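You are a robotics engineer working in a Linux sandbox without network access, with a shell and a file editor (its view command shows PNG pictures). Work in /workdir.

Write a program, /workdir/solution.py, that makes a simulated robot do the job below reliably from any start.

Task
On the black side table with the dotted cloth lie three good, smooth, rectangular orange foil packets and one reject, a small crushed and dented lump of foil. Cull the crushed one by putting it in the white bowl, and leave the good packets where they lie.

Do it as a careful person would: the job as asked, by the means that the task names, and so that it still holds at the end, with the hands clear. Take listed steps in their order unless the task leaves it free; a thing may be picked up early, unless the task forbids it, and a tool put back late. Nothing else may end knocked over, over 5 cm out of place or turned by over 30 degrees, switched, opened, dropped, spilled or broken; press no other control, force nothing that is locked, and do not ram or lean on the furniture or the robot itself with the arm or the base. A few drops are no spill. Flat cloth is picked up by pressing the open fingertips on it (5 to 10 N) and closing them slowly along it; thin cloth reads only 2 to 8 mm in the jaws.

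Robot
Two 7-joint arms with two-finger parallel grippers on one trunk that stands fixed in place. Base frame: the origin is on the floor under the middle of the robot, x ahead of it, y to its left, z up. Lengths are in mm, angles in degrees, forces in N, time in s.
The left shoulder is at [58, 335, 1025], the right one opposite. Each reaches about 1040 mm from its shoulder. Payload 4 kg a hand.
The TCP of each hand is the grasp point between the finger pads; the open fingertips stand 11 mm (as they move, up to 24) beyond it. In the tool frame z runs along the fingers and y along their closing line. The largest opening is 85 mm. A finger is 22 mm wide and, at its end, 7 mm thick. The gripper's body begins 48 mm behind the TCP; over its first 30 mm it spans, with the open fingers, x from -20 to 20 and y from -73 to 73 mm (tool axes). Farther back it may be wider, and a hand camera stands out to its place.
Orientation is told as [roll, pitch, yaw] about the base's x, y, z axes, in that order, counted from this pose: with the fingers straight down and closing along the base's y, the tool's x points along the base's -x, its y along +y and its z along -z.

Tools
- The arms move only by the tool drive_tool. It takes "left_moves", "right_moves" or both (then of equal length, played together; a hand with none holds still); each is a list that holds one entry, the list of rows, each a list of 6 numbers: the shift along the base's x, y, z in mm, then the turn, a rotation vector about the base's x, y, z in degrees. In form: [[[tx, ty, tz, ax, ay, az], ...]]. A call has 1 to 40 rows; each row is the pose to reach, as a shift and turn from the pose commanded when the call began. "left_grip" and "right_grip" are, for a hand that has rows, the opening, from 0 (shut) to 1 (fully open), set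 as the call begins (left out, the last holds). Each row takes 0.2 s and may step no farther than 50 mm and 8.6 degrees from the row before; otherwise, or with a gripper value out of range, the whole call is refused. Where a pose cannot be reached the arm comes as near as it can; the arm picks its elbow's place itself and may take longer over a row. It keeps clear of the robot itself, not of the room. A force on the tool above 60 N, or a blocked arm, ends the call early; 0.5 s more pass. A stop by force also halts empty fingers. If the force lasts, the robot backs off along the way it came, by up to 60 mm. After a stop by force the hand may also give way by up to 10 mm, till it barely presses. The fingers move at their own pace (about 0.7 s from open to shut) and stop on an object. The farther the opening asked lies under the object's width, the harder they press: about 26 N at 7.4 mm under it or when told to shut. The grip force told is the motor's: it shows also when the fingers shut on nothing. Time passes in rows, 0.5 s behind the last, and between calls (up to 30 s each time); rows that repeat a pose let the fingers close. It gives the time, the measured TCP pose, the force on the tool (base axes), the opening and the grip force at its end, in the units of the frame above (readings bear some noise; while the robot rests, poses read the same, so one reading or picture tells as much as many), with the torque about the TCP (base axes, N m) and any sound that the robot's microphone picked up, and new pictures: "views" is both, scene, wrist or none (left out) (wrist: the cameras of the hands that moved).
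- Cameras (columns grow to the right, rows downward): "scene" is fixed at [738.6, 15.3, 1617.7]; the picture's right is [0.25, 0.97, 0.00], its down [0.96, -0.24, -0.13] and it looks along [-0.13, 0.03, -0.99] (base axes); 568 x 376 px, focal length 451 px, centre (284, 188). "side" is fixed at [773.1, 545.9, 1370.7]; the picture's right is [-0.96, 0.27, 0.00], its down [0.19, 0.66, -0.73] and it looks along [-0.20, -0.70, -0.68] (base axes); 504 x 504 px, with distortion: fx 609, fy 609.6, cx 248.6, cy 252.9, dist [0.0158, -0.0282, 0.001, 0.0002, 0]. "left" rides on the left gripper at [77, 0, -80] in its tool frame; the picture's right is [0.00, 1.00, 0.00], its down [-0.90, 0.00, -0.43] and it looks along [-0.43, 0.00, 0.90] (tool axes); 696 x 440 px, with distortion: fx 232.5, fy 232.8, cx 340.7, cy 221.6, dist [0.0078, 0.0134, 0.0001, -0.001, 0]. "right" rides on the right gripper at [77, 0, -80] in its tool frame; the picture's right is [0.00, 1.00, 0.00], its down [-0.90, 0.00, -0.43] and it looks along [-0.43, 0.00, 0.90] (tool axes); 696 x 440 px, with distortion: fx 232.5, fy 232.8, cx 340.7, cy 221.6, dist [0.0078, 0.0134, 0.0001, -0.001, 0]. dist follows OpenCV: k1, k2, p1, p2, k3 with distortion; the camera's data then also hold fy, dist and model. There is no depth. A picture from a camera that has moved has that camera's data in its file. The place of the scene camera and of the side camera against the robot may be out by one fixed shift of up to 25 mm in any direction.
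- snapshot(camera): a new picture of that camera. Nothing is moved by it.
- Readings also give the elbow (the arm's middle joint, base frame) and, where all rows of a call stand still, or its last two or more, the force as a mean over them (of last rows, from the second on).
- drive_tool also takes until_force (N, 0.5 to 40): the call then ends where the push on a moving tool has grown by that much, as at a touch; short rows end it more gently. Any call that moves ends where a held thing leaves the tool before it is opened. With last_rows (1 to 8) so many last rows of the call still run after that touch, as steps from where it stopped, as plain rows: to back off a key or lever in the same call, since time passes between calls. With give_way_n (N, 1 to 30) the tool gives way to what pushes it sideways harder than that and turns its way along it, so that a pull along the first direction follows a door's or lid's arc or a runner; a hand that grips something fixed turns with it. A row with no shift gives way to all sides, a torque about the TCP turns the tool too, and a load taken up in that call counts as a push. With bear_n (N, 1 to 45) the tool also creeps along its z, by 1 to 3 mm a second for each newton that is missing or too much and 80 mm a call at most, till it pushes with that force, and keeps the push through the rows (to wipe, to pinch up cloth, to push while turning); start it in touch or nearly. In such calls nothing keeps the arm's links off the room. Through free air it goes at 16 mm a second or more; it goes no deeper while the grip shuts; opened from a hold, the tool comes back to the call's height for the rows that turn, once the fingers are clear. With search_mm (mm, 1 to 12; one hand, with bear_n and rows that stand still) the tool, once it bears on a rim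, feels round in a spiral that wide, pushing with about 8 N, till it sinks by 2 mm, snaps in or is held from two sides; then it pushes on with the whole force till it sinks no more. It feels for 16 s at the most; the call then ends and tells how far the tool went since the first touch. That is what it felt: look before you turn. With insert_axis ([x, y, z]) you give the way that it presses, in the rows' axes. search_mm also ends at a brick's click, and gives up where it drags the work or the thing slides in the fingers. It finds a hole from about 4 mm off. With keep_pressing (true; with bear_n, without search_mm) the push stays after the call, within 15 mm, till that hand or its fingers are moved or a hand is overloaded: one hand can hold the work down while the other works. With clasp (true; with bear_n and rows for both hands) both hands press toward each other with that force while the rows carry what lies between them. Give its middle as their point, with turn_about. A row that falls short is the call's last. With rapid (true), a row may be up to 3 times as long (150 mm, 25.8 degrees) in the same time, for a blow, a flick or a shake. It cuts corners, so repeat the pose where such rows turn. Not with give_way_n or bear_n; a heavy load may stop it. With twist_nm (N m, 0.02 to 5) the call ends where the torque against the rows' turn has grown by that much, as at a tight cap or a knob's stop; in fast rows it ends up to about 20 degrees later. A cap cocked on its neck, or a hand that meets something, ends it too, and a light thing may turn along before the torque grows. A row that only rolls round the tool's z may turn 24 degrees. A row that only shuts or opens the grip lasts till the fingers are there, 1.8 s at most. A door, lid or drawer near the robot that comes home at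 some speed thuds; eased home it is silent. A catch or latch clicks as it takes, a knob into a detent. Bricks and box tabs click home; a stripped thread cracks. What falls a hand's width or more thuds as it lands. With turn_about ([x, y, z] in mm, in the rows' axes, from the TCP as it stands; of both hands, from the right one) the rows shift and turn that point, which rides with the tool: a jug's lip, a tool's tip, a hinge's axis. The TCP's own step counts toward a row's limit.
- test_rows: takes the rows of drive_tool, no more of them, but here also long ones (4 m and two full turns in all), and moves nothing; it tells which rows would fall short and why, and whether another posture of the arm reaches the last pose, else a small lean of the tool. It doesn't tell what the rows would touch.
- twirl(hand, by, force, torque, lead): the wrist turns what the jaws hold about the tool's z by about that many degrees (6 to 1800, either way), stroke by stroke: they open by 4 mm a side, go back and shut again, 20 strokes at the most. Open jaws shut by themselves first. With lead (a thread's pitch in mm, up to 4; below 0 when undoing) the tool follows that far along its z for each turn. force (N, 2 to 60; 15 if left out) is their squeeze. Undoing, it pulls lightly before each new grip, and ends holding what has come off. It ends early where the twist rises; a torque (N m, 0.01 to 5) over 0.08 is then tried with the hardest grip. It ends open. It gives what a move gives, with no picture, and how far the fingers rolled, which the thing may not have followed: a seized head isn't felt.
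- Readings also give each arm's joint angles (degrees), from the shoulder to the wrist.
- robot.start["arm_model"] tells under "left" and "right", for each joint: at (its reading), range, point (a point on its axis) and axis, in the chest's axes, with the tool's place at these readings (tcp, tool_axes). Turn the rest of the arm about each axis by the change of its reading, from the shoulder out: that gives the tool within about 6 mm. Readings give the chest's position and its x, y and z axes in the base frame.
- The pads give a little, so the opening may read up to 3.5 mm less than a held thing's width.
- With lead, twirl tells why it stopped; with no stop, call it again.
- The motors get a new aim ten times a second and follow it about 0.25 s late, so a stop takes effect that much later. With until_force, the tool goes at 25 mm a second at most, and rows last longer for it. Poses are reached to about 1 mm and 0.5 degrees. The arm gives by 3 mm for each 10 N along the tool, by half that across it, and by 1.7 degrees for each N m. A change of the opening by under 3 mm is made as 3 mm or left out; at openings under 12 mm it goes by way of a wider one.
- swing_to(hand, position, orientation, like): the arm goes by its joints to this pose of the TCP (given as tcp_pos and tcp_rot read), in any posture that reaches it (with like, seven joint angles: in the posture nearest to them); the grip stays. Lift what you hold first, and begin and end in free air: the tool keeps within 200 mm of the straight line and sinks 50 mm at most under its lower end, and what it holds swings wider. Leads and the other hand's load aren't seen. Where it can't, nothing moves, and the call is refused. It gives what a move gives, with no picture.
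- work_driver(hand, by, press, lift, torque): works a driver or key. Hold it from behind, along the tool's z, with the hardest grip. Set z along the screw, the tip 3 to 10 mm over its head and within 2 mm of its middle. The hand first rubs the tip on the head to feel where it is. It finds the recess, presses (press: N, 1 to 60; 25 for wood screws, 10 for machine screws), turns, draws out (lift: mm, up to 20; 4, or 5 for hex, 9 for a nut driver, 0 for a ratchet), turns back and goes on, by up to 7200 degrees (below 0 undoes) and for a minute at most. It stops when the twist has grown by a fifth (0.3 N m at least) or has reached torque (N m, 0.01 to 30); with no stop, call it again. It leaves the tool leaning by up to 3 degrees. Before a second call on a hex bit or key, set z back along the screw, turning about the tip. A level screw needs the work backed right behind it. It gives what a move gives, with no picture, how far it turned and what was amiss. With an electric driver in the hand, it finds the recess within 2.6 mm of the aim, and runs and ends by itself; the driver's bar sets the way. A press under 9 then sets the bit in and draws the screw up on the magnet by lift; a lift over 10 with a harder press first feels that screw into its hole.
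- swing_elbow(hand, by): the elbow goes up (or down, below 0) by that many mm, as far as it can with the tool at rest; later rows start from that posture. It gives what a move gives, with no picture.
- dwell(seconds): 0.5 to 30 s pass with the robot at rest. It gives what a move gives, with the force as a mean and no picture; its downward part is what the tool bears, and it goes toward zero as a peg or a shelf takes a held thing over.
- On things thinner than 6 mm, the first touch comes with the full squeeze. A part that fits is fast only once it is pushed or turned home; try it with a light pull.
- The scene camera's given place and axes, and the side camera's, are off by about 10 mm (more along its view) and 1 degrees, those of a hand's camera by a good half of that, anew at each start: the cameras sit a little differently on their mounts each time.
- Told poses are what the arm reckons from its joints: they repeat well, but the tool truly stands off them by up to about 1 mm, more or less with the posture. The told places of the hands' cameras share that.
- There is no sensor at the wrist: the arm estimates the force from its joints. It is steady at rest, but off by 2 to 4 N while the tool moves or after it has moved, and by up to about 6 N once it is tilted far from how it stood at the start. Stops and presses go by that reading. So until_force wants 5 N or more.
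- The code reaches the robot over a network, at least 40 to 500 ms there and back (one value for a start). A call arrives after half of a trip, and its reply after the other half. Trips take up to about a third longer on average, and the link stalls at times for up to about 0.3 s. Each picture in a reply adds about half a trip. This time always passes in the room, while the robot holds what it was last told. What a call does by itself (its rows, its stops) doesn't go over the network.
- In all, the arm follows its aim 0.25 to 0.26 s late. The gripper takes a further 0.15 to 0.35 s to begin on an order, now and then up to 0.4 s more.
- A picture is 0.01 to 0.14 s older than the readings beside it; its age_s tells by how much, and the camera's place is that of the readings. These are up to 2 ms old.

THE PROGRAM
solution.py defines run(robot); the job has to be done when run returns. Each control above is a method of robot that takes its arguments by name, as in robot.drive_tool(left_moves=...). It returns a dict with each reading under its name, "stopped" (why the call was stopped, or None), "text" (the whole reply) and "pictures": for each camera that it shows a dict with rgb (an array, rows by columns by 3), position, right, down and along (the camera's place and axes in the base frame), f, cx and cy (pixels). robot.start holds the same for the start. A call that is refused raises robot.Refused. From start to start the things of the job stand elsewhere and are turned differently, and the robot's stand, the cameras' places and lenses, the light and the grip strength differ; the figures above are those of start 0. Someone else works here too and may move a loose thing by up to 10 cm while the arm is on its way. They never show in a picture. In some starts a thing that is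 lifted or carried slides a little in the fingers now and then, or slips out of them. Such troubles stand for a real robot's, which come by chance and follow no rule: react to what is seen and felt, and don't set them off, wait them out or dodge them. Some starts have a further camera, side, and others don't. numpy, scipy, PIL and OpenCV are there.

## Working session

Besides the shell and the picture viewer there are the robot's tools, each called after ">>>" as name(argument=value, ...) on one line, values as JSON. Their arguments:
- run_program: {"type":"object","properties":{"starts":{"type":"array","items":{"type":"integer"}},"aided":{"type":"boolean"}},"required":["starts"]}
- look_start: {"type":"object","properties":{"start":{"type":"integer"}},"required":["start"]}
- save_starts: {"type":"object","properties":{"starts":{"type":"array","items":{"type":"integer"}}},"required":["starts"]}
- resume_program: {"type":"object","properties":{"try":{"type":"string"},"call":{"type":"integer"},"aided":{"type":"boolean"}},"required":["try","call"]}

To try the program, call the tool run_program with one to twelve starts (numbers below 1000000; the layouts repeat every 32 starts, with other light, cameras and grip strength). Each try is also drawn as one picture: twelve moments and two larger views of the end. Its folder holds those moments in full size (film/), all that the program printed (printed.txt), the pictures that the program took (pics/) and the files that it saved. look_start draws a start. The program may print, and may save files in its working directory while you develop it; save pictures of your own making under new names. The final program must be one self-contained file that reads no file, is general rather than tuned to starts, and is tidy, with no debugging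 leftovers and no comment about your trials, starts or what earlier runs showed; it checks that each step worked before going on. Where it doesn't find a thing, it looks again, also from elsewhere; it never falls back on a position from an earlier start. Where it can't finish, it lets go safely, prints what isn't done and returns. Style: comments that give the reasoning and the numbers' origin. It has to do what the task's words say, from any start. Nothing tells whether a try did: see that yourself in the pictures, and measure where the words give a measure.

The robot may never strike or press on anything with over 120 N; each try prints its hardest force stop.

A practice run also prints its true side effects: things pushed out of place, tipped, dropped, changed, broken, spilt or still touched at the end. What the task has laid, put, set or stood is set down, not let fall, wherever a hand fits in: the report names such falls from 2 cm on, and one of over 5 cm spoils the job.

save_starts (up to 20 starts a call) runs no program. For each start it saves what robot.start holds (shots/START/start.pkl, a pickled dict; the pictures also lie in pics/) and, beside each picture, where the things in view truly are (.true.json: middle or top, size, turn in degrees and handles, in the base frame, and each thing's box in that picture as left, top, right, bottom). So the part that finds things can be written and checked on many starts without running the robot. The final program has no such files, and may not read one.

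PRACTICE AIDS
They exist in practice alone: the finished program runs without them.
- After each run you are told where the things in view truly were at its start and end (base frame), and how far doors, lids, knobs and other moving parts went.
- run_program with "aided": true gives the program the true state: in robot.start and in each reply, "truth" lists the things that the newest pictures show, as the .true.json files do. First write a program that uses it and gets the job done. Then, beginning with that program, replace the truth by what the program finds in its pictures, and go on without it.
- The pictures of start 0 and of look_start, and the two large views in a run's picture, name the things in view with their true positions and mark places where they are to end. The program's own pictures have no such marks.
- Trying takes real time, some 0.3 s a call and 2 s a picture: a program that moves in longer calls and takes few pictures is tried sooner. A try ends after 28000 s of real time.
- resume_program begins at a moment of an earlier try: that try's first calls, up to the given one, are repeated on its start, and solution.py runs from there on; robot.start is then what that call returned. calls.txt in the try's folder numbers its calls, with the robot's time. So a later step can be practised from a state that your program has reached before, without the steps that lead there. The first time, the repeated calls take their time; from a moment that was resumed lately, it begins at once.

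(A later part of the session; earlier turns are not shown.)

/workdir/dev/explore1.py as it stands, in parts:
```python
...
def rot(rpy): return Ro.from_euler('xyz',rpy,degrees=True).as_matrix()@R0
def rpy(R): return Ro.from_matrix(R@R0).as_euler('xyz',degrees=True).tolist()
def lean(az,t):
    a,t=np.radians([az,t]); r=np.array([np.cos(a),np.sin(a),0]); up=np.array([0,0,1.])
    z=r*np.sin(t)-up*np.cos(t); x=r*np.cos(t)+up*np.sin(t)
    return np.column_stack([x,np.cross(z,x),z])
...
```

>>> run_program(starts=[25], aided=true)

```text
start 25: the program ran to its end; ended at 1763 s after 1189 calls; force stops 0; side effects: foil wad broken; picture: runs/016_start25/film.png
truly, at the start (base frame, mm): crumpled foil wad middle [704.0, 168.0, 717.0], turned -76.0 degrees; rag bowl middle [697.0, -31.0, 736.0], turned -165.0 degrees; gold foil packet middle [750.0, 382.0, 713.0], turned 0.0 degrees
truly, at the end (base frame, mm): crumpled foil wad middle [705.0, 166.0, 717.0], turned -82.0 degrees; rag bowl middle [697.0, -31.0, 736.0], turned -165.0 degrees; gold foil packet middle [750.0, 382.0, 713.0], turned 0.0 degrees; gold foil packet middle [950.0, 152.0, 713.0], turned -90.0 degrees; gold foil packet middle [950.0, 352.0, 713.0], turned -70.0 degrees
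(0, 0, 20) ['51.5:51.6/0.6', '50.8:51.6/0.4', '45.9:45.9/0.8'] turn 0.0 0 grip 44.8/3.0 lift 44.8/3.3 8s 44.8/3.6 dz 10.0 turn 0.0 tilt 1 down 44.8/3.1
(5, 0, 20) ['44.7:45.1/0.8'] turn 4.0 0 grip 44.0/3.7 lift 44.0/3.9 8s 44.0/3.8 dz 8.0 turn 4.0 tilt 0 down 44.0/4.0
(-5, 0, 20) ['44.0:44.8/1.0'] turn -5.0 0 grip 42.9/4.2 lift 42.9/5.0 8s 42.9/4.5 dz 8.0 turn -5.0 tilt 0 down 42.9/4.0
(10, 0, 20) ['43.5:44.0/1.1'] turn 7.0 0 grip 42.9/4.3 lift 42.9/4.5 8s 42.9/4.4 dz 10.0 turn 7.0 tilt 0 down 42.9/4.6
(-10, 0, 20) ['43.5:43.5/0.8'] turn -10.0 0 grip 42.4/5.0 lift 42.4/5.0 8s 42.4/4.7 dz 9.0 turn -10.0 tilt 0 down 42.4/4.9
(20, 0, 20) ['43.2:43.5/0.3'] turn 19.0 0 grip 42.4/3.9 lift 42.4/4.4 8s 42.4/4.1 dz 9.0 turn 20.0 tilt 0 down 42.4/4.1
(-20, 0, 20) ['50.9:50.8/0.5', '43.9:43.2/0.4'] turn -20.0 0 grip 42.4/3.5 lift 42.4/2.9 8s 42.4/3.6 dz 9.0 turn -20.0 tilt 0 down 42.4/3.7
(35, 0, 20) ['44.5:44.8/0.8', '43.8:44.0/1.1'] turn 31.0 0 grip 40.5/0.0 lift 41.3/0.6 8s 41.3/0.7 dz 9.0 turn 34.0 tilt 0 down 41.3/0.9
(-35, 0, 20) ['47.3:47.2/0.4', '40.3:41.3/0.7'] turn -35.0 0 grip 39.7/6.0 lift 39.7/5.8 8s 39.7/5.7 dz 9.0 turn -35.0 tilt 1 down 39.7/5.9
(0, 8, 20) [] turn 0.0 0 grip 39.2/5.9 lift 39.2/6.3 8s 39.2/6.0 dz 10.0 turn 0.0 tilt 0 down 39.2/5.6
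(0, -8, 20) ['40.7:40.5/0.3'] turn 0.0 0 grip 38.3/3.8 lift 38.3/4.0 8s 38.3/4.0 dz 8.0 turn -2.0 tilt 1 down 38.3/3.8
(0, 15, 20) [] turn 0.0 0 grip 39.2/7.3 lift 39.2/7.1 8s 39.2/7.7 dz 10.0 turn 0.0 tilt 1 down 39.2/7.2
(0, -15, 20) [] turn 0.0 0 grip 37.5/1.8 lift 37.5/1.5 8s 37.5/1.0 dz 9.0 turn 0.0 tilt 1 down 37.5/1.8
(0, 22, 20) [] turn 0.0 0 grip 47.2/0.0! lift 37.5/0.0 8s 37.5/0.0 dz 0.0 turn -1.0 tilt 2 down 37.5/0.1
(0, 0, 0) [] turn 0.0 2 grip 36.5/0.4 lift 36.5/0.4 8s 36.5/0.0 dz 10.0 turn -1.0 tilt 2 down 36.5/0.4
(0, 0, 45) [] turn 0.0 2 grip 36.7/0.8 lift 36.7/0.8 8s 36.7/0.6 dz 10.0 turn -1.0 tilt 2 down 36.7/0.4
(0, 10, 45) [] turn 0.0 2 grip 36.7/0.1 lift 36.7/0.5 8s 36.7/0.5 dz 10.0 turn 0.0 tilt 2 down 36.7/0.8
```

```bash
cd /workdir; head -12 runs/016_start25/calls.txt; cat > solution.py <<'E'
def run(robot):
    h='left'
    def g(a): return robot.drive_tool(**{h+'_moves':[[[0]*6]*3],h+'_grip':min(1,a/85)})
    f=lambda r:f"{r[h+'_opening']}/{r[h+'_finger_force']}"+('!' if r['stopped'] else '')
    a=55
    while a>45:
        r0=g(a+3.3); r=g(a); s=f'{a:.1f}: {f(r0)} {f(r)}'
        if r[h+'_finger_force']>=.3: s+=' '+f(robot.dwell(seconds=.5))
        print(s); a-=.7
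    g(60); robot.drive_tool(left_moves=[[[0,0,20*i,0,0,0] for i in range(1,5)]])
E
```

```text
1 10.2 s swing_to
2 10.4 s snapshot
3 13.8 s drive_tool
4 16.1 s drive_tool
5 17.9 s drive_tool
6 19.2 s drive_tool
7 20.5 s drive_tool
8 21.8 s drive_tool
9 23.1 s drive_tool
10 24.9 s drive_tool
11 26.3 s drive_tool
12 28.0 s drive_tool
```

>>> resume_program(try="016_start25", call=3)

```text
start 25: the program ran to its end; ended at 59 s after 32 calls; force stops 0; side effects: none; picture: runs/017_start25/film.png
truly, at the start (base frame, mm): crumpled foil wad middle [704.0, 168.0, 717.0], turned -76.0 degrees; rag bowl middle [697.0, -31.0, 736.0], turned -165.0 degrees; gold foil packet middle [750.0, 382.0, 713.0], turned 0.0 degrees
truly, at the end (base frame, mm): crumpled foil wad middle [704.0, 168.0, 717.0], turned -76.0 degrees; rag bowl middle [697.0, -31.0, 736.0], turned -165.0 degrees; gold foil packet middle [750.0, 382.0, 713.0], turned 0.0 degrees; gold foil packet middle [950.0, 152.0, 713.0], turned -90.0 degrees; gold foil packet middle [950.0, 352.0, 713.0], turned -70.0 degrees
55.0: 58.3/0.0 55.1/0.1
54.3: 58.3/0.2 54.3/0.1
53.6: 57.2/0.1 54.3/0.0
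52.9: 57.2/0.1 53.2/0.1
52.2: 56.4/0.0 52.4/0.1
51.5: 55.1/0.0 51.3/0.1
50.8: 54.3/0.1 51.3/0.1
50.1: 54.3/0.1 50.5/0.0
49.4: 53.2/0.2 49.1/0.1
48.7: 52.4/0.0 49.1/0.0
48.0: 52.4/0.0 48.3/0.2
47.3: 51.3/0.1 47.2/0.1
46.6: 50.5/0.1 46.4/0.1
45.9: 49.1/0.0 46.4/0.1
45.2: 49.1/0.0 45.1/0.1
```

>>> resume_program(try="016_start25", call=4)

```text
start 25: the program ran to its end; ended at 63 s after 33 calls; force stops 0; side effects: foil wad broken; picture: runs/018_start25/film.png
truly, at the start (base frame, mm): crumpled foil wad middle [704.0, 168.0, 717.0], turned -76.0 degrees; rag bowl middle [697.0, -31.0, 736.0], turned -165.0 degrees; gold foil packet middle [750.0, 382.0, 713.0], turned 0.0 degrees
truly, at the end (base frame, mm): crumpled foil wad middle [704.0, 168.0, 717.0], turned -76.0 degrees; rag bowl middle [697.0, -31.0, 736.0], turned -165.0 degrees; gold foil packet middle [750.0, 382.0, 713.0], turned 0.0 degrees; gold foil packet middle [950.0, 152.0, 713.0], turned -90.0 degrees; gold foil packet middle [950.0, 352.0, 713.0], turned -70.0 degrees
55.0: 58.3/0.0 55.1/0.1
54.3: 58.3/0.2 54.3/0.1
53.6: 57.2/0.1 54.3/0.0
52.9: 57.2/0.1 53.2/0.1
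52.2: 56.4/0.0 52.4/0.1
51.5: 55.1/0.0 51.6/0.0
50.8: 54.3/0.1 51.6/0.1
50.1: 54.8/0.1 50.5/0.1!
49.4: 53.7/0.1 49.7/0.1
48.7: 52.4/0.0 48.3/0.1
48.0: 51.3/0.0 48.3/0.2
47.3: 51.3/0.1 47.2/0.0
46.6: 50.5/0.0 46.4/0.1
45.9: 49.1/0.1 46.4/0.1
45.2: 49.1/0.3 45.6/0.6 45.6/0.6
```

```bash
cd /workdir; sed -n '1,/^def run/p' dev/explore1.py > dev/head.py; cat >> dev/head.py <<'E'
    S={'r':robot.start}; h='left'
    def rows(p,R,step=30):
        p0=np.array(S['r'][h+'_tcp_pos']);Ra=rot(S['r'][h+'_tcp_rot'])
        rv=Ro.from_matrix(R@Ra.T).as_rotvec(degrees=True); d=p-p0
        n=int(max(1,np.ceil(np.linalg.norm(d)/step),np.ceil(np.linalg.norm(rv)/7)))
        return [(np.r_[d,rv]*(i+1)/n).tolist() for i in range(n)]
    def go(p,R,step=30,hold=2,**k):
        rr=rows(np.array(p,float),R,step); rr+=[rr[-1]]*hold
        S['r']=robot.drive_tool(**{h+'_moves':[rr]},**k); return S['r']
    def g(a):
        S['r']=robot.drive_tool(**{h+'_moves':[[[0]*6]*3],h+'_grip':min(1,a/85)}); return S['r']
    f=lambda r:f"{r[h+'_opening']}/{r[h+'_finger_force']}"+('!' if r['stopped'] else '')
    def wad():
        t=[t for t in robot.snapshot(camera=h)['truth'] if 'wad' in t['name']][0]; return np.array(t['centre']),t['yaw'],t['tilt']
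    def pose(w,y,ph,th,tip=4):
        R=lean(y,th); R=Ro.from_rotvec(np.radians(ph)*np.array([np.cos(np.radians(y)),np.sin(np.radians(y)),0])).as_matrix()@R
        tips=np.array([[x,s*yy,t] for x in(-11,11) for s in(1,-1) for yy,t in((40,18),(32,21.5))])@R.T
        z=702+tip-tips[:,2].min(); k=(z-717)/-R[2,2]
        return np.r_[w[:2]-R[:2,2]*k,z],R
    R=lean(-10,25); p=np.array([620,250,950.])
    g(85)
    S['r']=robot.swing_to(hand=h,position=p.tolist(),orientation=rpy(R),like=[10,30,0,80,0,50,0])
    def aim():
        w,y,_=wad(); az=np.degrees(np.arctan2(w[1]-335,w[0]-58)); return w,az+(y-az+90)%180-90
E
cp dev/head.py solution.py; cat >> solution.py <<'E'
    rng=np.random.default_rng(int(robot.start['left_tcp_pos'][0]*10))
    w,y=aim(); p,R=pose(w,y,0,28); go(p-R[:,2]*70,R); w,y=aim();  p,R=pose(w,y,0,28); go(p-R[:,2]*70,R,left_grip=66/85); go(p,R,step=12)
    out={'A':[],'B':[]}
    for i in range(70):
        if i%14==13: w,y=aim()
        v='AB'[i%2]
        p,R=pose(w+np.r_[rng.uniform(-1.5,1.5,2),0],y+rng.uniform(-2,2),0,28)
        go(p,R,hold=0)
        if v=='B': r0=g(54)
        r=g(47.5); out[v].append(r)
        if r['stopped'] or not 1<r['left_finger_force']<8: print('EVENT',i,v,f(r),f(robot.dwell(seconds=1))); break
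        g(64)
    for v,L in out.items(): print(v,len(L),' '.join(f(r) for r in L[:3]),'...',' '.join(f(r) for r in L[-3:]),'F',np.round(np.percentile([r['left_finger_force'] for r in L],[0,50,100]),1) if L else '')
    g(64); go(p-R[:,2]*70,R)
E
```

```text
(no output)
```

>>> run_program(starts=[25,0,24,17,15,29,4,35], aided=true)

```text
start 25: the program ran to its end; ended at 27 s after 12 calls; force stops 0; side effects: foil wad broken; picture: runs/019_start25/film.png
truly, at the start (base frame, mm): crumpled foil wad middle [704.0, 168.0, 717.0], turned -76.0 degrees; rag bowl middle [697.0, -31.0, 736.0], turned -165.0 degrees; gold foil packet middle [750.0, 382.0, 713.0], turned 0.0 degrees
truly, at the end (base frame, mm): crumpled foil wad middle [704.0, 168.0, 717.0], turned -78.0 degrees; rag bowl middle [697.0, -31.0, 736.0], turned -165.0 degrees; gold foil packet middle [750.0, 382.0, 713.0], turned 0.0 degrees; gold foil packet middle [950.0, 152.0, 713.0], turned -90.0 degrees; gold foil packet middle [950.0, 352.0, 713.0], turned -70.0 degrees
EVENT 0 A 48.1/0.1! 48.1/0.1
A 1 48.1/0.1! ... 48.1/0.1! F [0.1 0.1 0.1]
B 0  ...  F

start 0: the program ran to its end; ended at 50 s after 30 calls; force stops 0; side effects: foil wad broken; picture: runs/019_start0/film.png
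truly, at the start (base frame, mm): crumpled foil wad middle [813.0, 161.0, 717.0], turned 173.0 degrees; rag bowl middle [768.0, -61.0, 736.0], turned 125.0 degrees
truly, at the end (base frame, mm): crumpled foil wad middle [814.0, 162.0, 717.0], turned 174.0 degrees; rag bowl middle [768.0, -61.0, 736.0], turned 125.0 degrees; gold foil packet middle [800.0, 369.0, 713.0], turned 0.0 degrees; gold foil packet middle [1000.0, 139.0, 713.0], turned -90.0 degrees; gold foil packet middle [1000.0, 339.0, 713.0], turned -70.0 degrees
EVENT 5 B 47.9/0.0! 47.9/0.1
A 3 49.6/4.9 47.9/1.4 48.4/2.0 ... 49.6/4.9 47.9/1.4 48.4/2.0 F [1.4 2.  4.9]
B 3 49.6/4.7 48.4/1.3 47.9/0.0! ... 49.6/4.7 48.4/1.3 47.9/0.0! F [0.  1.3 4.7]

start 24: the program ran to its end; ended at 81 s after 51 calls; force stops 0; side effects: foil wad broken; picture: runs/019_start24/film.png
truly, at the start (base frame, mm): crumpled foil wad middle [748.0, 267.0, 717.0], turned 16.0 degrees; rag bowl middle [890.0, -35.0, 736.0], turned -117.0 degrees
truly, at the end (base frame, mm): crumpled foil wad middle [749.0, 269.0, 717.0], turned 17.0 degrees; rag bowl middle [890.0, -35.0, 736.0], turned -117.0 degrees; gold foil packet middle [800.0, 443.0, 713.0], turned 0.0 degrees; gold foil packet middle [1000.0, 213.0, 713.0], turned -90.0 degrees; gold foil packet middle [1000.0, 413.0, 713.0], turned -70.0 degrees
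EVENT 11 B 56.8/1.6! 47.6/0.0
A 6 49.0/3.7 49.6/3.4 49.3/3.5 ... 49.0/3.6 49.0/2.5 49.0/2.6 F [2.5 3.4 3.7]
B 6 49.3/2.6 49.0/4.1 49.3/3.0 ... 49.0/2.4 49.0/2.4 56.8/1.6! F [1.6 2.5 4.1]

start 17: the program ran to its end; ended at 130 s after 80 calls; force stops 0; side effects: foil wad broken; picture: runs/019_start17/film.png
truly, at the start (base frame, mm): crumpled foil wad middle [843.0, 277.0, 717.0], turned 179.0 degrees; rag bowl middle [740.0, 24.0, 736.0], turned -139.0 degrees
truly, at the end (base frame, mm): crumpled foil wad middle [844.0, 278.0, 717.0], turned -179.0 degrees; rag bowl middle [740.0, 24.0, 736.0], turned -139.0 degrees; gold foil packet middle [809.0, 368.0, 714.0], turned 0.0 degrees; gold foil packet middle [1000.0, 344.0, 713.0], turned -70.0 degrees; gold foil packet middle [1000.0, 144.0, 713.0], turned -90.0 degrees
EVENT 19 B 47.2/0.1! 47.2/0.1
A 10 48.8/4.0 48.8/4.0 48.8/4.0 ... 48.8/3.9 48.8/4.2 48.4/2.2 F [2.2 4.  4.8]
B 10 48.8/3.7 48.8/4.2 48.8/4.1 ... 48.8/4.0 48.1/4.4 47.2/0.1! F [0.1 4.  4.4]

start 15: the program ran to its end; ended at 301 s after 209 calls; force stops 0; side effects: foil wad broken; picture: runs/019_start15/film.png
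truly, at the start (base frame, mm): crumpled foil wad middle [837.0, 322.0, 717.0], turned 12.0 degrees; rag bowl middle [827.0, 10.0, 736.0], turned -70.0 degrees
truly, at the end (base frame, mm): crumpled foil wad middle [848.0, 323.0, 717.0], turned 12.0 degrees; rag bowl middle [827.0, 10.0, 736.0], turned -70.0 degrees; gold foil packet middle [800.0, 452.0, 714.0], turned 0.0 degrees; gold foil packet middle [1000.0, 222.0, 713.0], turned -90.0 degrees; gold foil packet middle [1000.0, 422.0, 713.0], turned -70.0 degrees
EVENT 55 B 47.1/0.1! 47.1/0.1
A 28 49.3/4.7 49.3/3.7 49.3/4.5 ... 48.7/3.6 48.7/4.1 48.7/3.8 F [3.4 4.1 4.8]
B 28 49.3/4.0 49.3/4.4 48.7/4.7 ... 48.7/5.2 48.7/3.1 47.1/0.1! F [0.1 4.  5.2]

start 29: the program ran to its end; ended at 108 s after 76 calls; force stops 0; side effects: foil wad broken; picture: runs/019_start29/film.png
truly, at the start (base frame, mm): crumpled foil wad middle [829.0, 182.0, 717.0], turned 161.0 degrees; rag bowl middle [865.0, -92.0, 736.0], turned 13.0 degrees
truly, at the end (base frame, mm): crumpled foil wad middle [832.0, 183.0, 717.0], turned 162.0 degrees; rag bowl middle [865.0, -92.0, 736.0], turned 13.0 degrees; gold foil packet middle [808.0, 330.0, 714.0], turned 0.0 degrees; gold foil packet middle [1008.0, 100.0, 713.0], turned -90.0 degrees; gold foil packet middle [1008.0, 300.0, 713.0], turned -70.0 degrees
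EVENT 18 A 53.7/1.7! 48.0/0.6
A 10 49.3/4.7 49.9/4.5 49.3/4.1 ... 49.3/3.2 49.5/4.0 53.7/1.7! F [1.7 3.2 4.7]
B 9 49.3/3.0 49.3/4.4 49.3/3.2 ... 49.3/3.3 49.3/3.1 49.5/2.8 F [2.8 3.3 4.4]

start 4: the program ran to its end; ended at 43 s after 26 calls; force stops 0; side effects: foil wad broken; picture: runs/019_start4/film.png
truly, at the start (base frame, mm): crumpled foil wad middle [854.0, 103.0, 717.0], turned 0.0 degrees; rag bowl middle [865.0, -147.0, 736.0], turned 179.0 degrees
truly, at the end (base frame, mm): crumpled foil wad middle [857.0, 104.0, 717.0], turned -2.0 degrees; rag bowl middle [865.0, -147.0, 736.0], turned 179.0 degrees; gold foil packet middle [884.0, 280.0, 713.0], turned 0.0 degrees; gold foil packet middle [1084.0, 50.0, 713.0], turned -90.0 degrees; gold foil packet middle [1084.0, 250.0, 713.0], turned -70.0 degrees
EVENT 4 A 57.5/0.2! 47.3/0.8
A 3 49.6/4.6 49.3/4.8 57.5/0.2! ... 49.6/4.6 49.3/4.8 57.5/0.2! F [0.2 4.6 4.8]
B 2 49.6/3.8 49.6/3.5 ... 49.6/3.8 49.6/3.5 F [3.5 3.6 3.8]

start 35: the program ran to its end; ended at 100 s after 62 calls; force stops 0; side effects: foil wad broken; picture: runs/019_start35/film.png
truly, at the start (base frame, mm): crumpled foil wad middle [860.0, 113.0, 717.0], turned -16.0 degrees; rag bowl middle [940.0, -48.0, 736.0], turned 113.0 degrees
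truly, at the end (base frame, mm): crumpled foil wad middle [865.0, 109.0, 717.0], turned -17.0 degrees; rag bowl middle [940.0, -48.0, 736.0], turned 113.0 degrees; gold foil packet middle [1019.0, 230.0, 713.0], turned 0.0 degrees; gold foil packet middle [1219.0, 200.0, 713.0], turned -70.0 degrees; gold foil packet middle [1219.0, 0.0, 713.0], turned -90.0 degrees
EVENT 14 A 47.7/0.1! 47.7/0.1
A 8 49.2/4.5 49.6/3.6 49.2/3.2 ... 49.2/2.8 48.8/3.8 47.7/0.1! F [0.1 3.4 4.5]
B 7 49.2/4.5 49.2/3.9 49.2/4.4 ... 48.8/4.5 49.2/4.4 49.2/2.8 F [2.8 4.4 4.5]
```

```bash
cd /workdir; cp dev/head.py solution.py; cat >> solution.py <<'E'
    rng=np.random.default_rng(int(robot.start['left_tcp_pos'][0]*10))
    w,y=aim(); p,R=pose(w,y,0,28); go(p-R[:,2]*70,R); w,y=aim();  p,R=pose(w,y,0,28); go(p-R[:,2]*70,R,left_grip=66/85); go(p,R,step=12)
    out=[]
    for i in range(60):
        if i%15==14: w,y=aim()
        v='SU'[i%2]
        p,R=pose(w+np.r_[rng.uniform(-1.5,1.5,2),0],y+rng.uniform(-2,2),0,28)
        go(p,R,hold=0)
        r0=g(56); r1=g(52.6)
        if v=='S': r=g(48.6)
        else: r=S['r']=robot.drive_tool(left_moves=[[[0,0,.5*k,0,0,0] for k in range(1,7)]],left_grip=48.6/85)
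        out.append(r['left_finger_force'])
        if r['stopped'] or r1['stopped'] or not 1<r['left_finger_force']<8: print('EVENT',i,v,f(r0),f(r1),f(r),f(robot.dwell(seconds=1))); break
        if i==0: print(f(r0),f(r1),f(r))
        g(64)
    print(len(out),out[:4],out[-6:])
    g(64); go(p-R[:,2]*70,R)
E
```

```text
(no output)
```

>>> run_program(starts=[25,0,24,17,29,4], aided=true)

```text
start 25: the program ran to its end; ended at 45 s after 24 calls; force stops 0; side effects: none; picture: runs/020_start25/film.png
truly, at the start (base frame, mm): crumpled foil wad middle [704.0, 168.0, 717.0], turned -76.0 degrees; rag bowl middle [697.0, -31.0, 736.0], turned -165.0 degrees; gold foil packet middle [750.0, 382.0, 713.0], turned 0.0 degrees
truly, at the end (base frame, mm): crumpled foil wad middle [704.0, 168.0, 717.0], turned -78.0 degrees; rag bowl middle [697.0, -31.0, 736.0], turned -165.0 degrees; gold foil packet middle [750.0, 382.0, 713.0], turned 0.0 degrees; gold foil packet middle [950.0, 152.0, 713.0], turned -90.0 degrees; gold foil packet middle [950.0, 352.0, 713.0], turned -70.0 degrees
56.4/0.1 53.2/0.1 50.5/4.6
EVENT 2 S 55.9/0.0 53.2/0.2 49.7/0.5! 49.1/1.0
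3 [4.6, 2.6, 0.5] [4.6, 2.6, 0.5]

start 0: the program ran to its end; ended at 41 s after 24 calls; force stops 0; side effects: none; picture: runs/020_start0/film.png
truly, at the start (base frame, mm): crumpled foil wad middle [813.0, 161.0, 717.0], turned 173.0 degrees; rag bowl middle [768.0, -61.0, 736.0], turned 125.0 degrees
truly, at the end (base frame, mm): crumpled foil wad middle [814.0, 159.0, 717.0], turned 173.0 degrees; rag bowl middle [768.0, -61.0, 736.0], turned 125.0 degrees; gold foil packet middle [800.0, 369.0, 713.0], turned 0.0 degrees; gold foil packet middle [1000.0, 139.0, 713.0], turned -90.0 degrees; gold foil packet middle [1000.0, 339.0, 713.0], turned -70.0 degrees
56.3/0.1 52.4/0.0 50.4/4.6
EVENT 2 S 56.3/0.1 53.2/0.0 45.6/16.9! 48.7/0.2
3 [4.6, 3.0, 16.9] [4.6, 3.0, 16.9]

start 24: the program ran to its end; ended at 34 s after 19 calls; force stops 0; side effects: foil wad broken; picture: runs/020_start24/film.png
truly, at the start (base frame, mm): crumpled foil wad middle [748.0, 267.0, 717.0], turned 16.0 degrees; rag bowl middle [890.0, -35.0, 736.0], turned -117.0 degrees
truly, at the end (base frame, mm): crumpled foil wad middle [748.0, 267.0, 717.0], turned 17.0 degrees; rag bowl middle [890.0, -35.0, 736.0], turned -117.0 degrees; gold foil packet middle [800.0, 443.0, 713.0], turned 0.0 degrees; gold foil packet middle [1000.0, 213.0, 713.0], turned -90.0 degrees; gold foil packet middle [1000.0, 413.0, 713.0], turned -70.0 degrees
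56.4/0.0 52.4/0.1 50.3/3.1
EVENT 1 U 56.1/0.1 52.7/0.1 49.0/0.1! 49.0/0.1
2 [3.1, 0.1] [3.1, 0.1]

start 17: the program ran to its end; ended at 36 s after 19 calls; force stops 0; side effects: foil wad broken; picture: runs/020_start17/film.png
truly, at the start (base frame, mm): crumpled foil wad middle [843.0, 277.0, 717.0], turned 179.0 degrees; rag bowl middle [740.0, 24.0, 736.0], turned -139.0 degrees
truly, at the end (base frame, mm): crumpled foil wad middle [844.0, 279.0, 717.0], turned 180.0 degrees; rag bowl middle [740.0, 24.0, 736.0], turned -139.0 degrees; gold foil packet middle [809.0, 368.0, 714.0], turned 0.0 degrees; gold foil packet middle [1000.0, 344.0, 713.0], turned -70.0 degrees; gold foil packet middle [1000.0, 144.0, 713.0], turned -90.0 degrees
56.3/0.2 52.4/0.0 49.7/4.0
EVENT 1 U 56.3/0.0 53.3/0.0 48.4/0.1! 48.4/0.0
2 [4.0, 0.1] [4.0, 0.1]

start 29: the program ran to its end; ended at 44 s after 29 calls; force stops 0; side effects: none; picture: runs/020_start29/film.png
truly, at the start (base frame, mm): crumpled foil wad middle [829.0, 182.0, 717.0], turned 161.0 degrees; rag bowl middle [865.0, -92.0, 736.0], turned 13.0 degrees
truly, at the end (base frame, mm): crumpled foil wad middle [832.0, 183.0, 717.0], turned 160.0 degrees; rag bowl middle [865.0, -92.0, 736.0], turned 13.0 degrees; gold foil packet middle [808.0, 330.0, 714.0], turned 0.0 degrees; gold foil packet middle [1008.0, 100.0, 713.0], turned -90.0 degrees; gold foil packet middle [1008.0, 300.0, 713.0], turned -70.0 degrees
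56.3/0.0 52.4/0.0 50.4/4.4
EVENT 3 U 56.1/0.1 53.2/0.1 49.3/0.4! 48.8/0.6
4 [4.4, 3.7, 4.1, 0.4] [4.4, 3.7, 4.1, 0.4]

start 4: the program ran to its end; ended at 54 s after 34 calls; force stops 0; side effects: foil wad broken; picture: runs/020_start4/film.png
truly, at the start (base frame, mm): crumpled foil wad middle [854.0, 103.0, 717.0], turned 0.0 degrees; rag bowl middle [865.0, -147.0, 736.0], turned 179.0 degrees
truly, at the end (base frame, mm): crumpled foil wad middle [855.0, 104.0, 717.0], turned -2.0 degrees; rag bowl middle [865.0, -147.0, 736.0], turned 179.0 degrees; gold foil packet middle [884.0, 280.0, 713.0], turned 0.0 degrees; gold foil packet middle [1084.0, 50.0, 713.0], turned -90.0 degrees; gold foil packet middle [1084.0, 250.0, 713.0], turned -70.0 degrees
56.4/0.0 52.4/0.0 50.3/4.8
EVENT 4 S 56.1/0.1 53.0/0.2 42.8/9.1! 48.3/0.1
5 [4.8, 3.0, 3.3, 3.4] [4.8, 3.0, 3.3, 3.4, 9.1]
```

```bash
cd /workdir; ls; ls runs | tail -40; cat dev/head.py; echo ------; cat solution.py | tail -60
```

```text
dev
pics
runs
shots
solution.py
start0
003_start3
004_start3
005_start3
006_start3
007_start3
008_start3
009_start3
010_start3
011_start3
012_start3
013_start3
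014_start3
015_start25
016_start25
017_start25
018_start25
019_start0
019_start15
019_start17
019_start24
019_start25
019_start29
019_start35
019_start4
020_start0
020_start17
020_start24
020_start25
020_start29
020_start4
import numpy as np, pickle
from scipy.spatial.transform import Rotation as Ro
R0=np.diag([-1.,1,-1])
SH={'left':np.array([58,335,1025.]),'right':np.array([58,-335,1025.])}
def rot(rpy): return Ro.from_euler('xyz',rpy,degrees=True).as_matrix()@R0
def rpy(R): return Ro.from_matrix(R@R0).as_euler('xyz',degrees=True).tolist()
def lean(az,t):
    a,t=np.radians([az,t]); r=np.array([np.cos(a),np.sin(a),0]); up=np.array([0,0,1.])
    z=r*np.sin(t)-up*np.cos(t); x=r*np.cos(t)+up*np.sin(t)
    return np.column_stack([x,np.cross(z,x),z])
def run(robot):
    S={'r':robot.start}; h='left'
    def rows(p,R,step=30):
        p0=np.array(S['r'][h+'_tcp_pos']);Ra=rot(S['r'][h+'_tcp_rot'])
        rv=Ro.from_matrix(R@Ra.T).as_rotvec(degrees=True); d=p-p0
        n=int(max(1,np.ceil(np.linalg.norm(d)/step),np.ceil(np.linalg.norm(rv)/7)))
        return [(np.r_[d,rv]*(i+1)/n).tolist() for i in range(n)]
    def go(p,R,step=30,hold=2,**k):
        rr=rows(np.array(p,float),R,step); rr+=[rr[-1]]*hold
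        S['r']=robot.drive_tool(**{h+'_moves':[rr]},**k); return S['r']
    def g(a):
        S['r']=robot.drive_tool(**{h+'_moves':[[[0]*6]*3],h+'_grip':min(1,a/85)}); return S['r']
    f=lambda r:f"{r[h+'_opening']}/{r[h+'_finger_force']}"+('!' if r['stopped'] else '')
    def wad():
        t=[t for t in robot.snapshot(camera=h)['truth'] if 'wad' in t['name']][0]; return np.array(t['centre']),t['yaw'],t['tilt']
    def pose(w,y,ph,th,tip=4):
        R=lean(y,th); R=Ro.from_rotvec(np.radians(ph)*np.array([np.cos(np.radians(y)),np.sin(np.radians(y)),0])).as_matrix()@R
        tips=np.array([[x,s*yy,t] for x in(-11,11) for s in(1,-1) for yy,t in((40,18),(32,21.5))])@R.T
        z=702+tip-tips[:,2].min(); k=(z-717)/-R[2,2]
        return np.r_[w[:2]-R[:2,2]*k,z],R
    R=lean(-10,25); p=np.array([620,250,950.])
    g(85)
    S['r']=robot.swing_to(hand=h,position=p.tolist(),orientation=rpy(R),like=[10,30,0,80,0,50,0])
    def aim():
        w,y,_=wad(); az=np.degrees(np.arctan2(w[1]-335,w[0]-58)); return w,az+(y-az+90)%180-90
------
import numpy as np, pickle
from scipy.spatial.transform import Rotation as Ro
R0=np.diag([-1.,1,-1])
SH={'left':np.array([58,335,1025.]),'right':np.array([58,-335,1025.])}
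def rot(rpy): return Ro.from_euler('xyz',rpy,degrees=True).as_matrix()@R0
def rpy(R): return Ro.from_matrix(R@R0).as_euler('xyz',degrees=True).tolist()
def lean(az,t):
    a,t=np.radians([az,t]); r=np.array([np.cos(a),np.sin(a),0]); up=np.array([0,0,1.])
    z=r*np.sin(t)-up*np.cos(t); x=r*np.cos(t)+up*np.sin(t)
    return np.column_stack([x,np.cross(z,x),z])
def run(robot):
    S={'r':robot.start}; h='left'
    def rows(p,R,step=30):
        p0=np.array(S['r'][h+'_tcp_pos']);Ra=rot(S['r'][h+'_tcp_rot'])
        rv=Ro.from_matrix(R@Ra.T).as_rotvec(degrees=True); d=p-p0
        n=int(max(1,np.ceil(np.linalg.norm(d)/step),np.ceil(np.linalg.norm(rv)/7)))
        return [(np.r_[d,rv]*(i+1)/n).tolist() for i in range(n)]
    def go(p,R,step=30,hold=2,**k):
        rr=rows(np.array(p,float),R,step); rr+=[rr[-1]]*hold
        S['r']=robot.drive_tool(**{h+'_moves':[rr]},**k); return S['r']
    def g(a):
        S['r']=robot.drive_tool(**{h+'_moves':[[[0]*6]*3],h+'_grip':min(1,a/85)}); return S['r']
    f=lambda r:f"{r[h+'_opening']}/{r[h+'_finger_force']}"+('!' if r['stopped'] else '')
    def wad():
        t=[t for t in robot.snapshot(camera=h)['truth'] if 'wad' in t['name']][0]; return np.array(t['centre']),t['yaw'],t['tilt']
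    def pose(w,y,ph,th,tip=4):
        R=lean(y,th); R=Ro.from_rotvec(np.radians(ph)*np.array([np.cos(np.radians(y)),np.sin(np.radians(y)),0])).as_matrix()@R
        tips=np.array([[x,s*yy,t] for x in(-11,11) for s in(1,-1) for yy,t in((40,18),(32,21.5))])@R.T
        z=702+tip-tips[:,2].min(); k=(z-717)/-R[2,2]
        return np.r_[w[:2]-R[:2,2]*k,z],R
    R=lean(-10,25); p=np.array([620,250,950.])
    g(85)
    S['r']=robot.swing_to(hand=h,position=p.tolist(),orientation=rpy(R),like=[10,30,0,80,0,50,0])
    def aim():
        w,y,_=wad(); az=np.degrees(np.arctan2(w[1]-335,w[0]-58)); return w,az+(y-az+90)%180-90
    rng=np.random.default_rng(int(robot.start['left_tcp_pos'][0]*10))
    w,y=aim(); p,R=pose(w,y,0,28); go(p-R[:,2]*70,R); w,y=aim();  p,R=pose(w,y,0,28); go(p-R[:,2]*70,R,left_grip=66/85); go(p,R,step=12)
    out=[]
    for i in range(60):
        if i%15==14: w,y=aim()
        v='SU'[i%2]
        p,R=pose(w+np.r_[rng.uniform(-1.5,1.5,2),0],y+rng.uniform(-2,2),0,28)
        go(p,R,hold=0)
        r0=g(56); r1=g(52.6)
        if v=='S': r=g(48.6)
        else: r=S['r']=robot.drive_tool(left_moves=[[[0,0,.5*k,0,0,0] for k in range(1,7)]],left_grip=48.6/85)
        out.append(r['left_finger_force'])
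        if r['stopped'] or r1['stopped'] or not 1<r['left_finger_force']<8: print('EVENT',i,v,f(r0),f(r1),f(r),f(robot.dwell(seconds=1))); break
        if i==0: print(f(r0),f(r1),f(r))
        g(64)
    print(len(out),out[:4],out[-6:])
    g(64); go(p-R[:,2]*70,R)
```

```bash
cd /workdir; cat dev/common.py; echo -----; cat dev/t2.py; echo -----; cat dev/t3.py; echo ----; cat dev/tile.py
```

```text
import pickle, json, glob, os, numpy as np
from scipy.spatial.transform import Rotation as Ro
def load(s):
    d=pickle.load(open(f'/workdir/shots/{s}/start.pkl','rb'))
    th={}
    for f in glob.glob(f'/workdir/shots/{s}/pics/*.true.json'):
        for t in json.load(open(f))['things']: th[t['name']]=t
    return d,th
-----
from common import *
import cv2
def project(p,pts):
    A=np.array([p['right'],p['down'],p['along']]); c=(pts-p['position'])@A.T
    x=c[...,0]/c[...,2];y=c[...,1]/c[...,2]
    k1,k2,p1,p2,k3=p.get('dist',np.zeros(5)); r2=x*x+y*y; g=1+r2*(k1+r2*(k2+r2*k3))
    return np.stack([p['f']*(x*g+2*p1*x*y+p2*(r2+2*x*x))+p['cx'],p.get('fy',p['f'])*(y*g+p1*(r2+2*y*y)+2*p2*x*y)+p['cy']],-1)
def flat(p,c,half,z,res=1):
    t=np.arange(-half,half,res); X,Y=np.meshgrid(c[0]+t,c[1]+t,indexing='ij')
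    uv=project(p,np.stack([X,Y,X*0+z],-1)).astype(np.float32)
    return cv2.remap(p['rgb'],uv,None,cv2.INTER_LINEAR)
if __name__=='__main__':
  rows=[]
  for s,cam in [(18,'scene'),(21,'scene'),(8,'scene'),(17,'scene'),(7,'scene'),(21,'left'),(12,'left'),(8,'side')]:
    d,th=load(s); im=flat(d['pictures'][cam],th['crumpled foil wad']['centre'],150,717,1.3).astype(np.float32)
    g=im.mean(2); sat=(im.max(2)-im.min(2))/(im.max(2)+1); m=(sat<.25)&(g>np.percentile(g,55))
    wh=np.median(im[m],0); n=cv2.GaussianBlur(im,(0,0),.8)/wh
    warm=(n[...,0]-n[...,2])/(n[...,0]+n[...,2]+.1)
    diff=(n[...,0]-n[...,2])
    cm=lambda a:cv2.applyColorMap((np.clip(a,0,1)*255).astype(np.uint8),cv2.COLORMAP_TURBO)
    rows.append(np.vstack([im[...,::-1].astype(np.uint8),cm(warm),cm(diff)]))
  cv2.imwrite('a.png',np.hstack(rows))
-----
from common import *
import cv2
from t2 import project
R0=np.diag([-1.,1,-1])
rot=lambda a:Ro.from_euler('xyz',a,degrees=True).as_matrix()@R0
log=dict(pickle.load(open('../runs/003_start3/log.pkl','rb')))
def edges(w,tip=11,th=7.5):
    E=[]
    for s in(1,-1):
        a=w/2; 
        # (point from, point to, outward nudge)
        E+= [((11,s*(a+1.5),tip),(11,s*(a+th-1),tip),(0,0,1)),
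             ((8,s*a,tip),(-8,s*a,tip),(0,-s*.7,.7)),
             ((-11,s*a,tip-4),(-11,s*a,tip-30),(0,-s,0)),
             ((11,s*(a+th),tip-1),(11,s*(a+th),tip-8),(0,s,0))]
    P=[];N=[]
    for a,b,n in E:
        for t in np.linspace(0,1,6): P.append(np.array(a)*(1-t)+np.array(b)*t);N.append(n)
    return np.array(P),np.array(N,float)
def calib(r,h):
    p=r['pictures'][h];R=rot(r[h+'_tcp_rot']);t=np.array(r[h+'_tcp_pos'])
    P,N=edges(r[h+'_opening']); g=cv2.GaussianBlur(np.minimum(p['rgb'].mean(2),170).astype(np.float32),(0,0),.8)
    best=np.zeros(3)
    for span,step in((16,1.),(1.5,.25)):
        a=np.arange(-span,span+.01,step); D=best+np.stack(np.meshgrid(a,a,a,indexing='ij'),-1).reshape(-1,3)
        sc=0
        for sg in(1,-1):
            uv=project(p,t+((P+sg*.7*N)[None]-D[:,None])@R.T).astype(np.float32)
            sc=sc+sg*np.concatenate([cv2.remap(g,u,None,cv2.INTER_LINEAR) for u in np.array_split(uv,4)]).mean(1)
        best=D[np.argmax(sc)]
    return best,sc.max()
if __name__=='__main__':
  for k in('survey1','survey2','hover','down'): print(k,calib(log[k],'left'))
  d,_=calib(log['hover'],'left')
  ims=[]
  prof=np.array([(34,0),(38,4),(50,14),(60,28),(68,45),(73,60),(75,68)],float)
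  for k in('survey1','hover','down','in'):
    r=log[k];p=dict(r['pictures']['left']);R=rot(r['left_tcp_rot']);t=np.array(r['left_tcp_pos']);p['position']=p['position']+R@d
    S=2;im=cv2.resize(p['rgb'][...,::-1],None,fx=S,fy=S,interpolation=cv2.INTER_CUBIC)
    def dr(P,c):
        for u in (project(p,P)+.5)*S-.5: cv2.circle(im,(int(u[0]),int(u[1])),1,c,-1)
    if k!='in': dr(t+edges(85.2)[0]@R.T,(0,0,255))
    a=np.linspace(0,2*np.pi,70)
    for rr,z in (prof if k in('hover','down') else [(75,68),(33,8)]): dr(np.c_[940+rr*np.cos(a),-48+rr*np.sin(a),a*0+702+z],(0,160,0))
    y=np.radians(-16);dr(np.array([860,113,717])+np.c_[39.5*np.sign(np.cos(a))*abs(np.cos(a))**.5,26*np.sign(np.sin(a))*abs(np.sin(a))**.5,a*0]@np.array([[np.cos(y),np.sin(y),0],[-np.sin(y),np.cos(y),0],[0,0,1]]),(255,0,0))
    ims.append(im[:700,450:] if k!='in' else im[180:,225:1167])
  cv2.imwrite('a.png',np.vstack([np.hstack(ims[:2]),np.hstack(ims[2:])]))
----
import sys,cv2,numpy as np
out,cols,sc=sys.argv[1],int(sys.argv[2]),float(sys.argv[3])
ims=[cv2.imread(f) for f in sys.argv[4:]]
H=max(i.shape[0] for i in ims);W=max(i.shape[1] for i in ims)
L=[]
for f,i in zip(sys.argv[4:],ims):
    c=np.zeros((H,W,3),np.uint8);c[:i.shape[0],:i.shape[1]]=i
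    c=cv2.resize(c,None,fx=sc,fy=sc,interpolation=cv2.INTER_AREA)
    p=f.split('/'); cv2.putText(c,(p[-3][4:]+' ' if len(p)>2 else '')+p[-1][:-4],(4,16),0,0.5,(0,200,0),2); L.append(c)
while len(L)%cols: L.append(L[0]*0)
cv2.imwrite(out,np.vstack([np.hstack(L[i:i+cols]) for i in range(0,len(L),cols)]))
```

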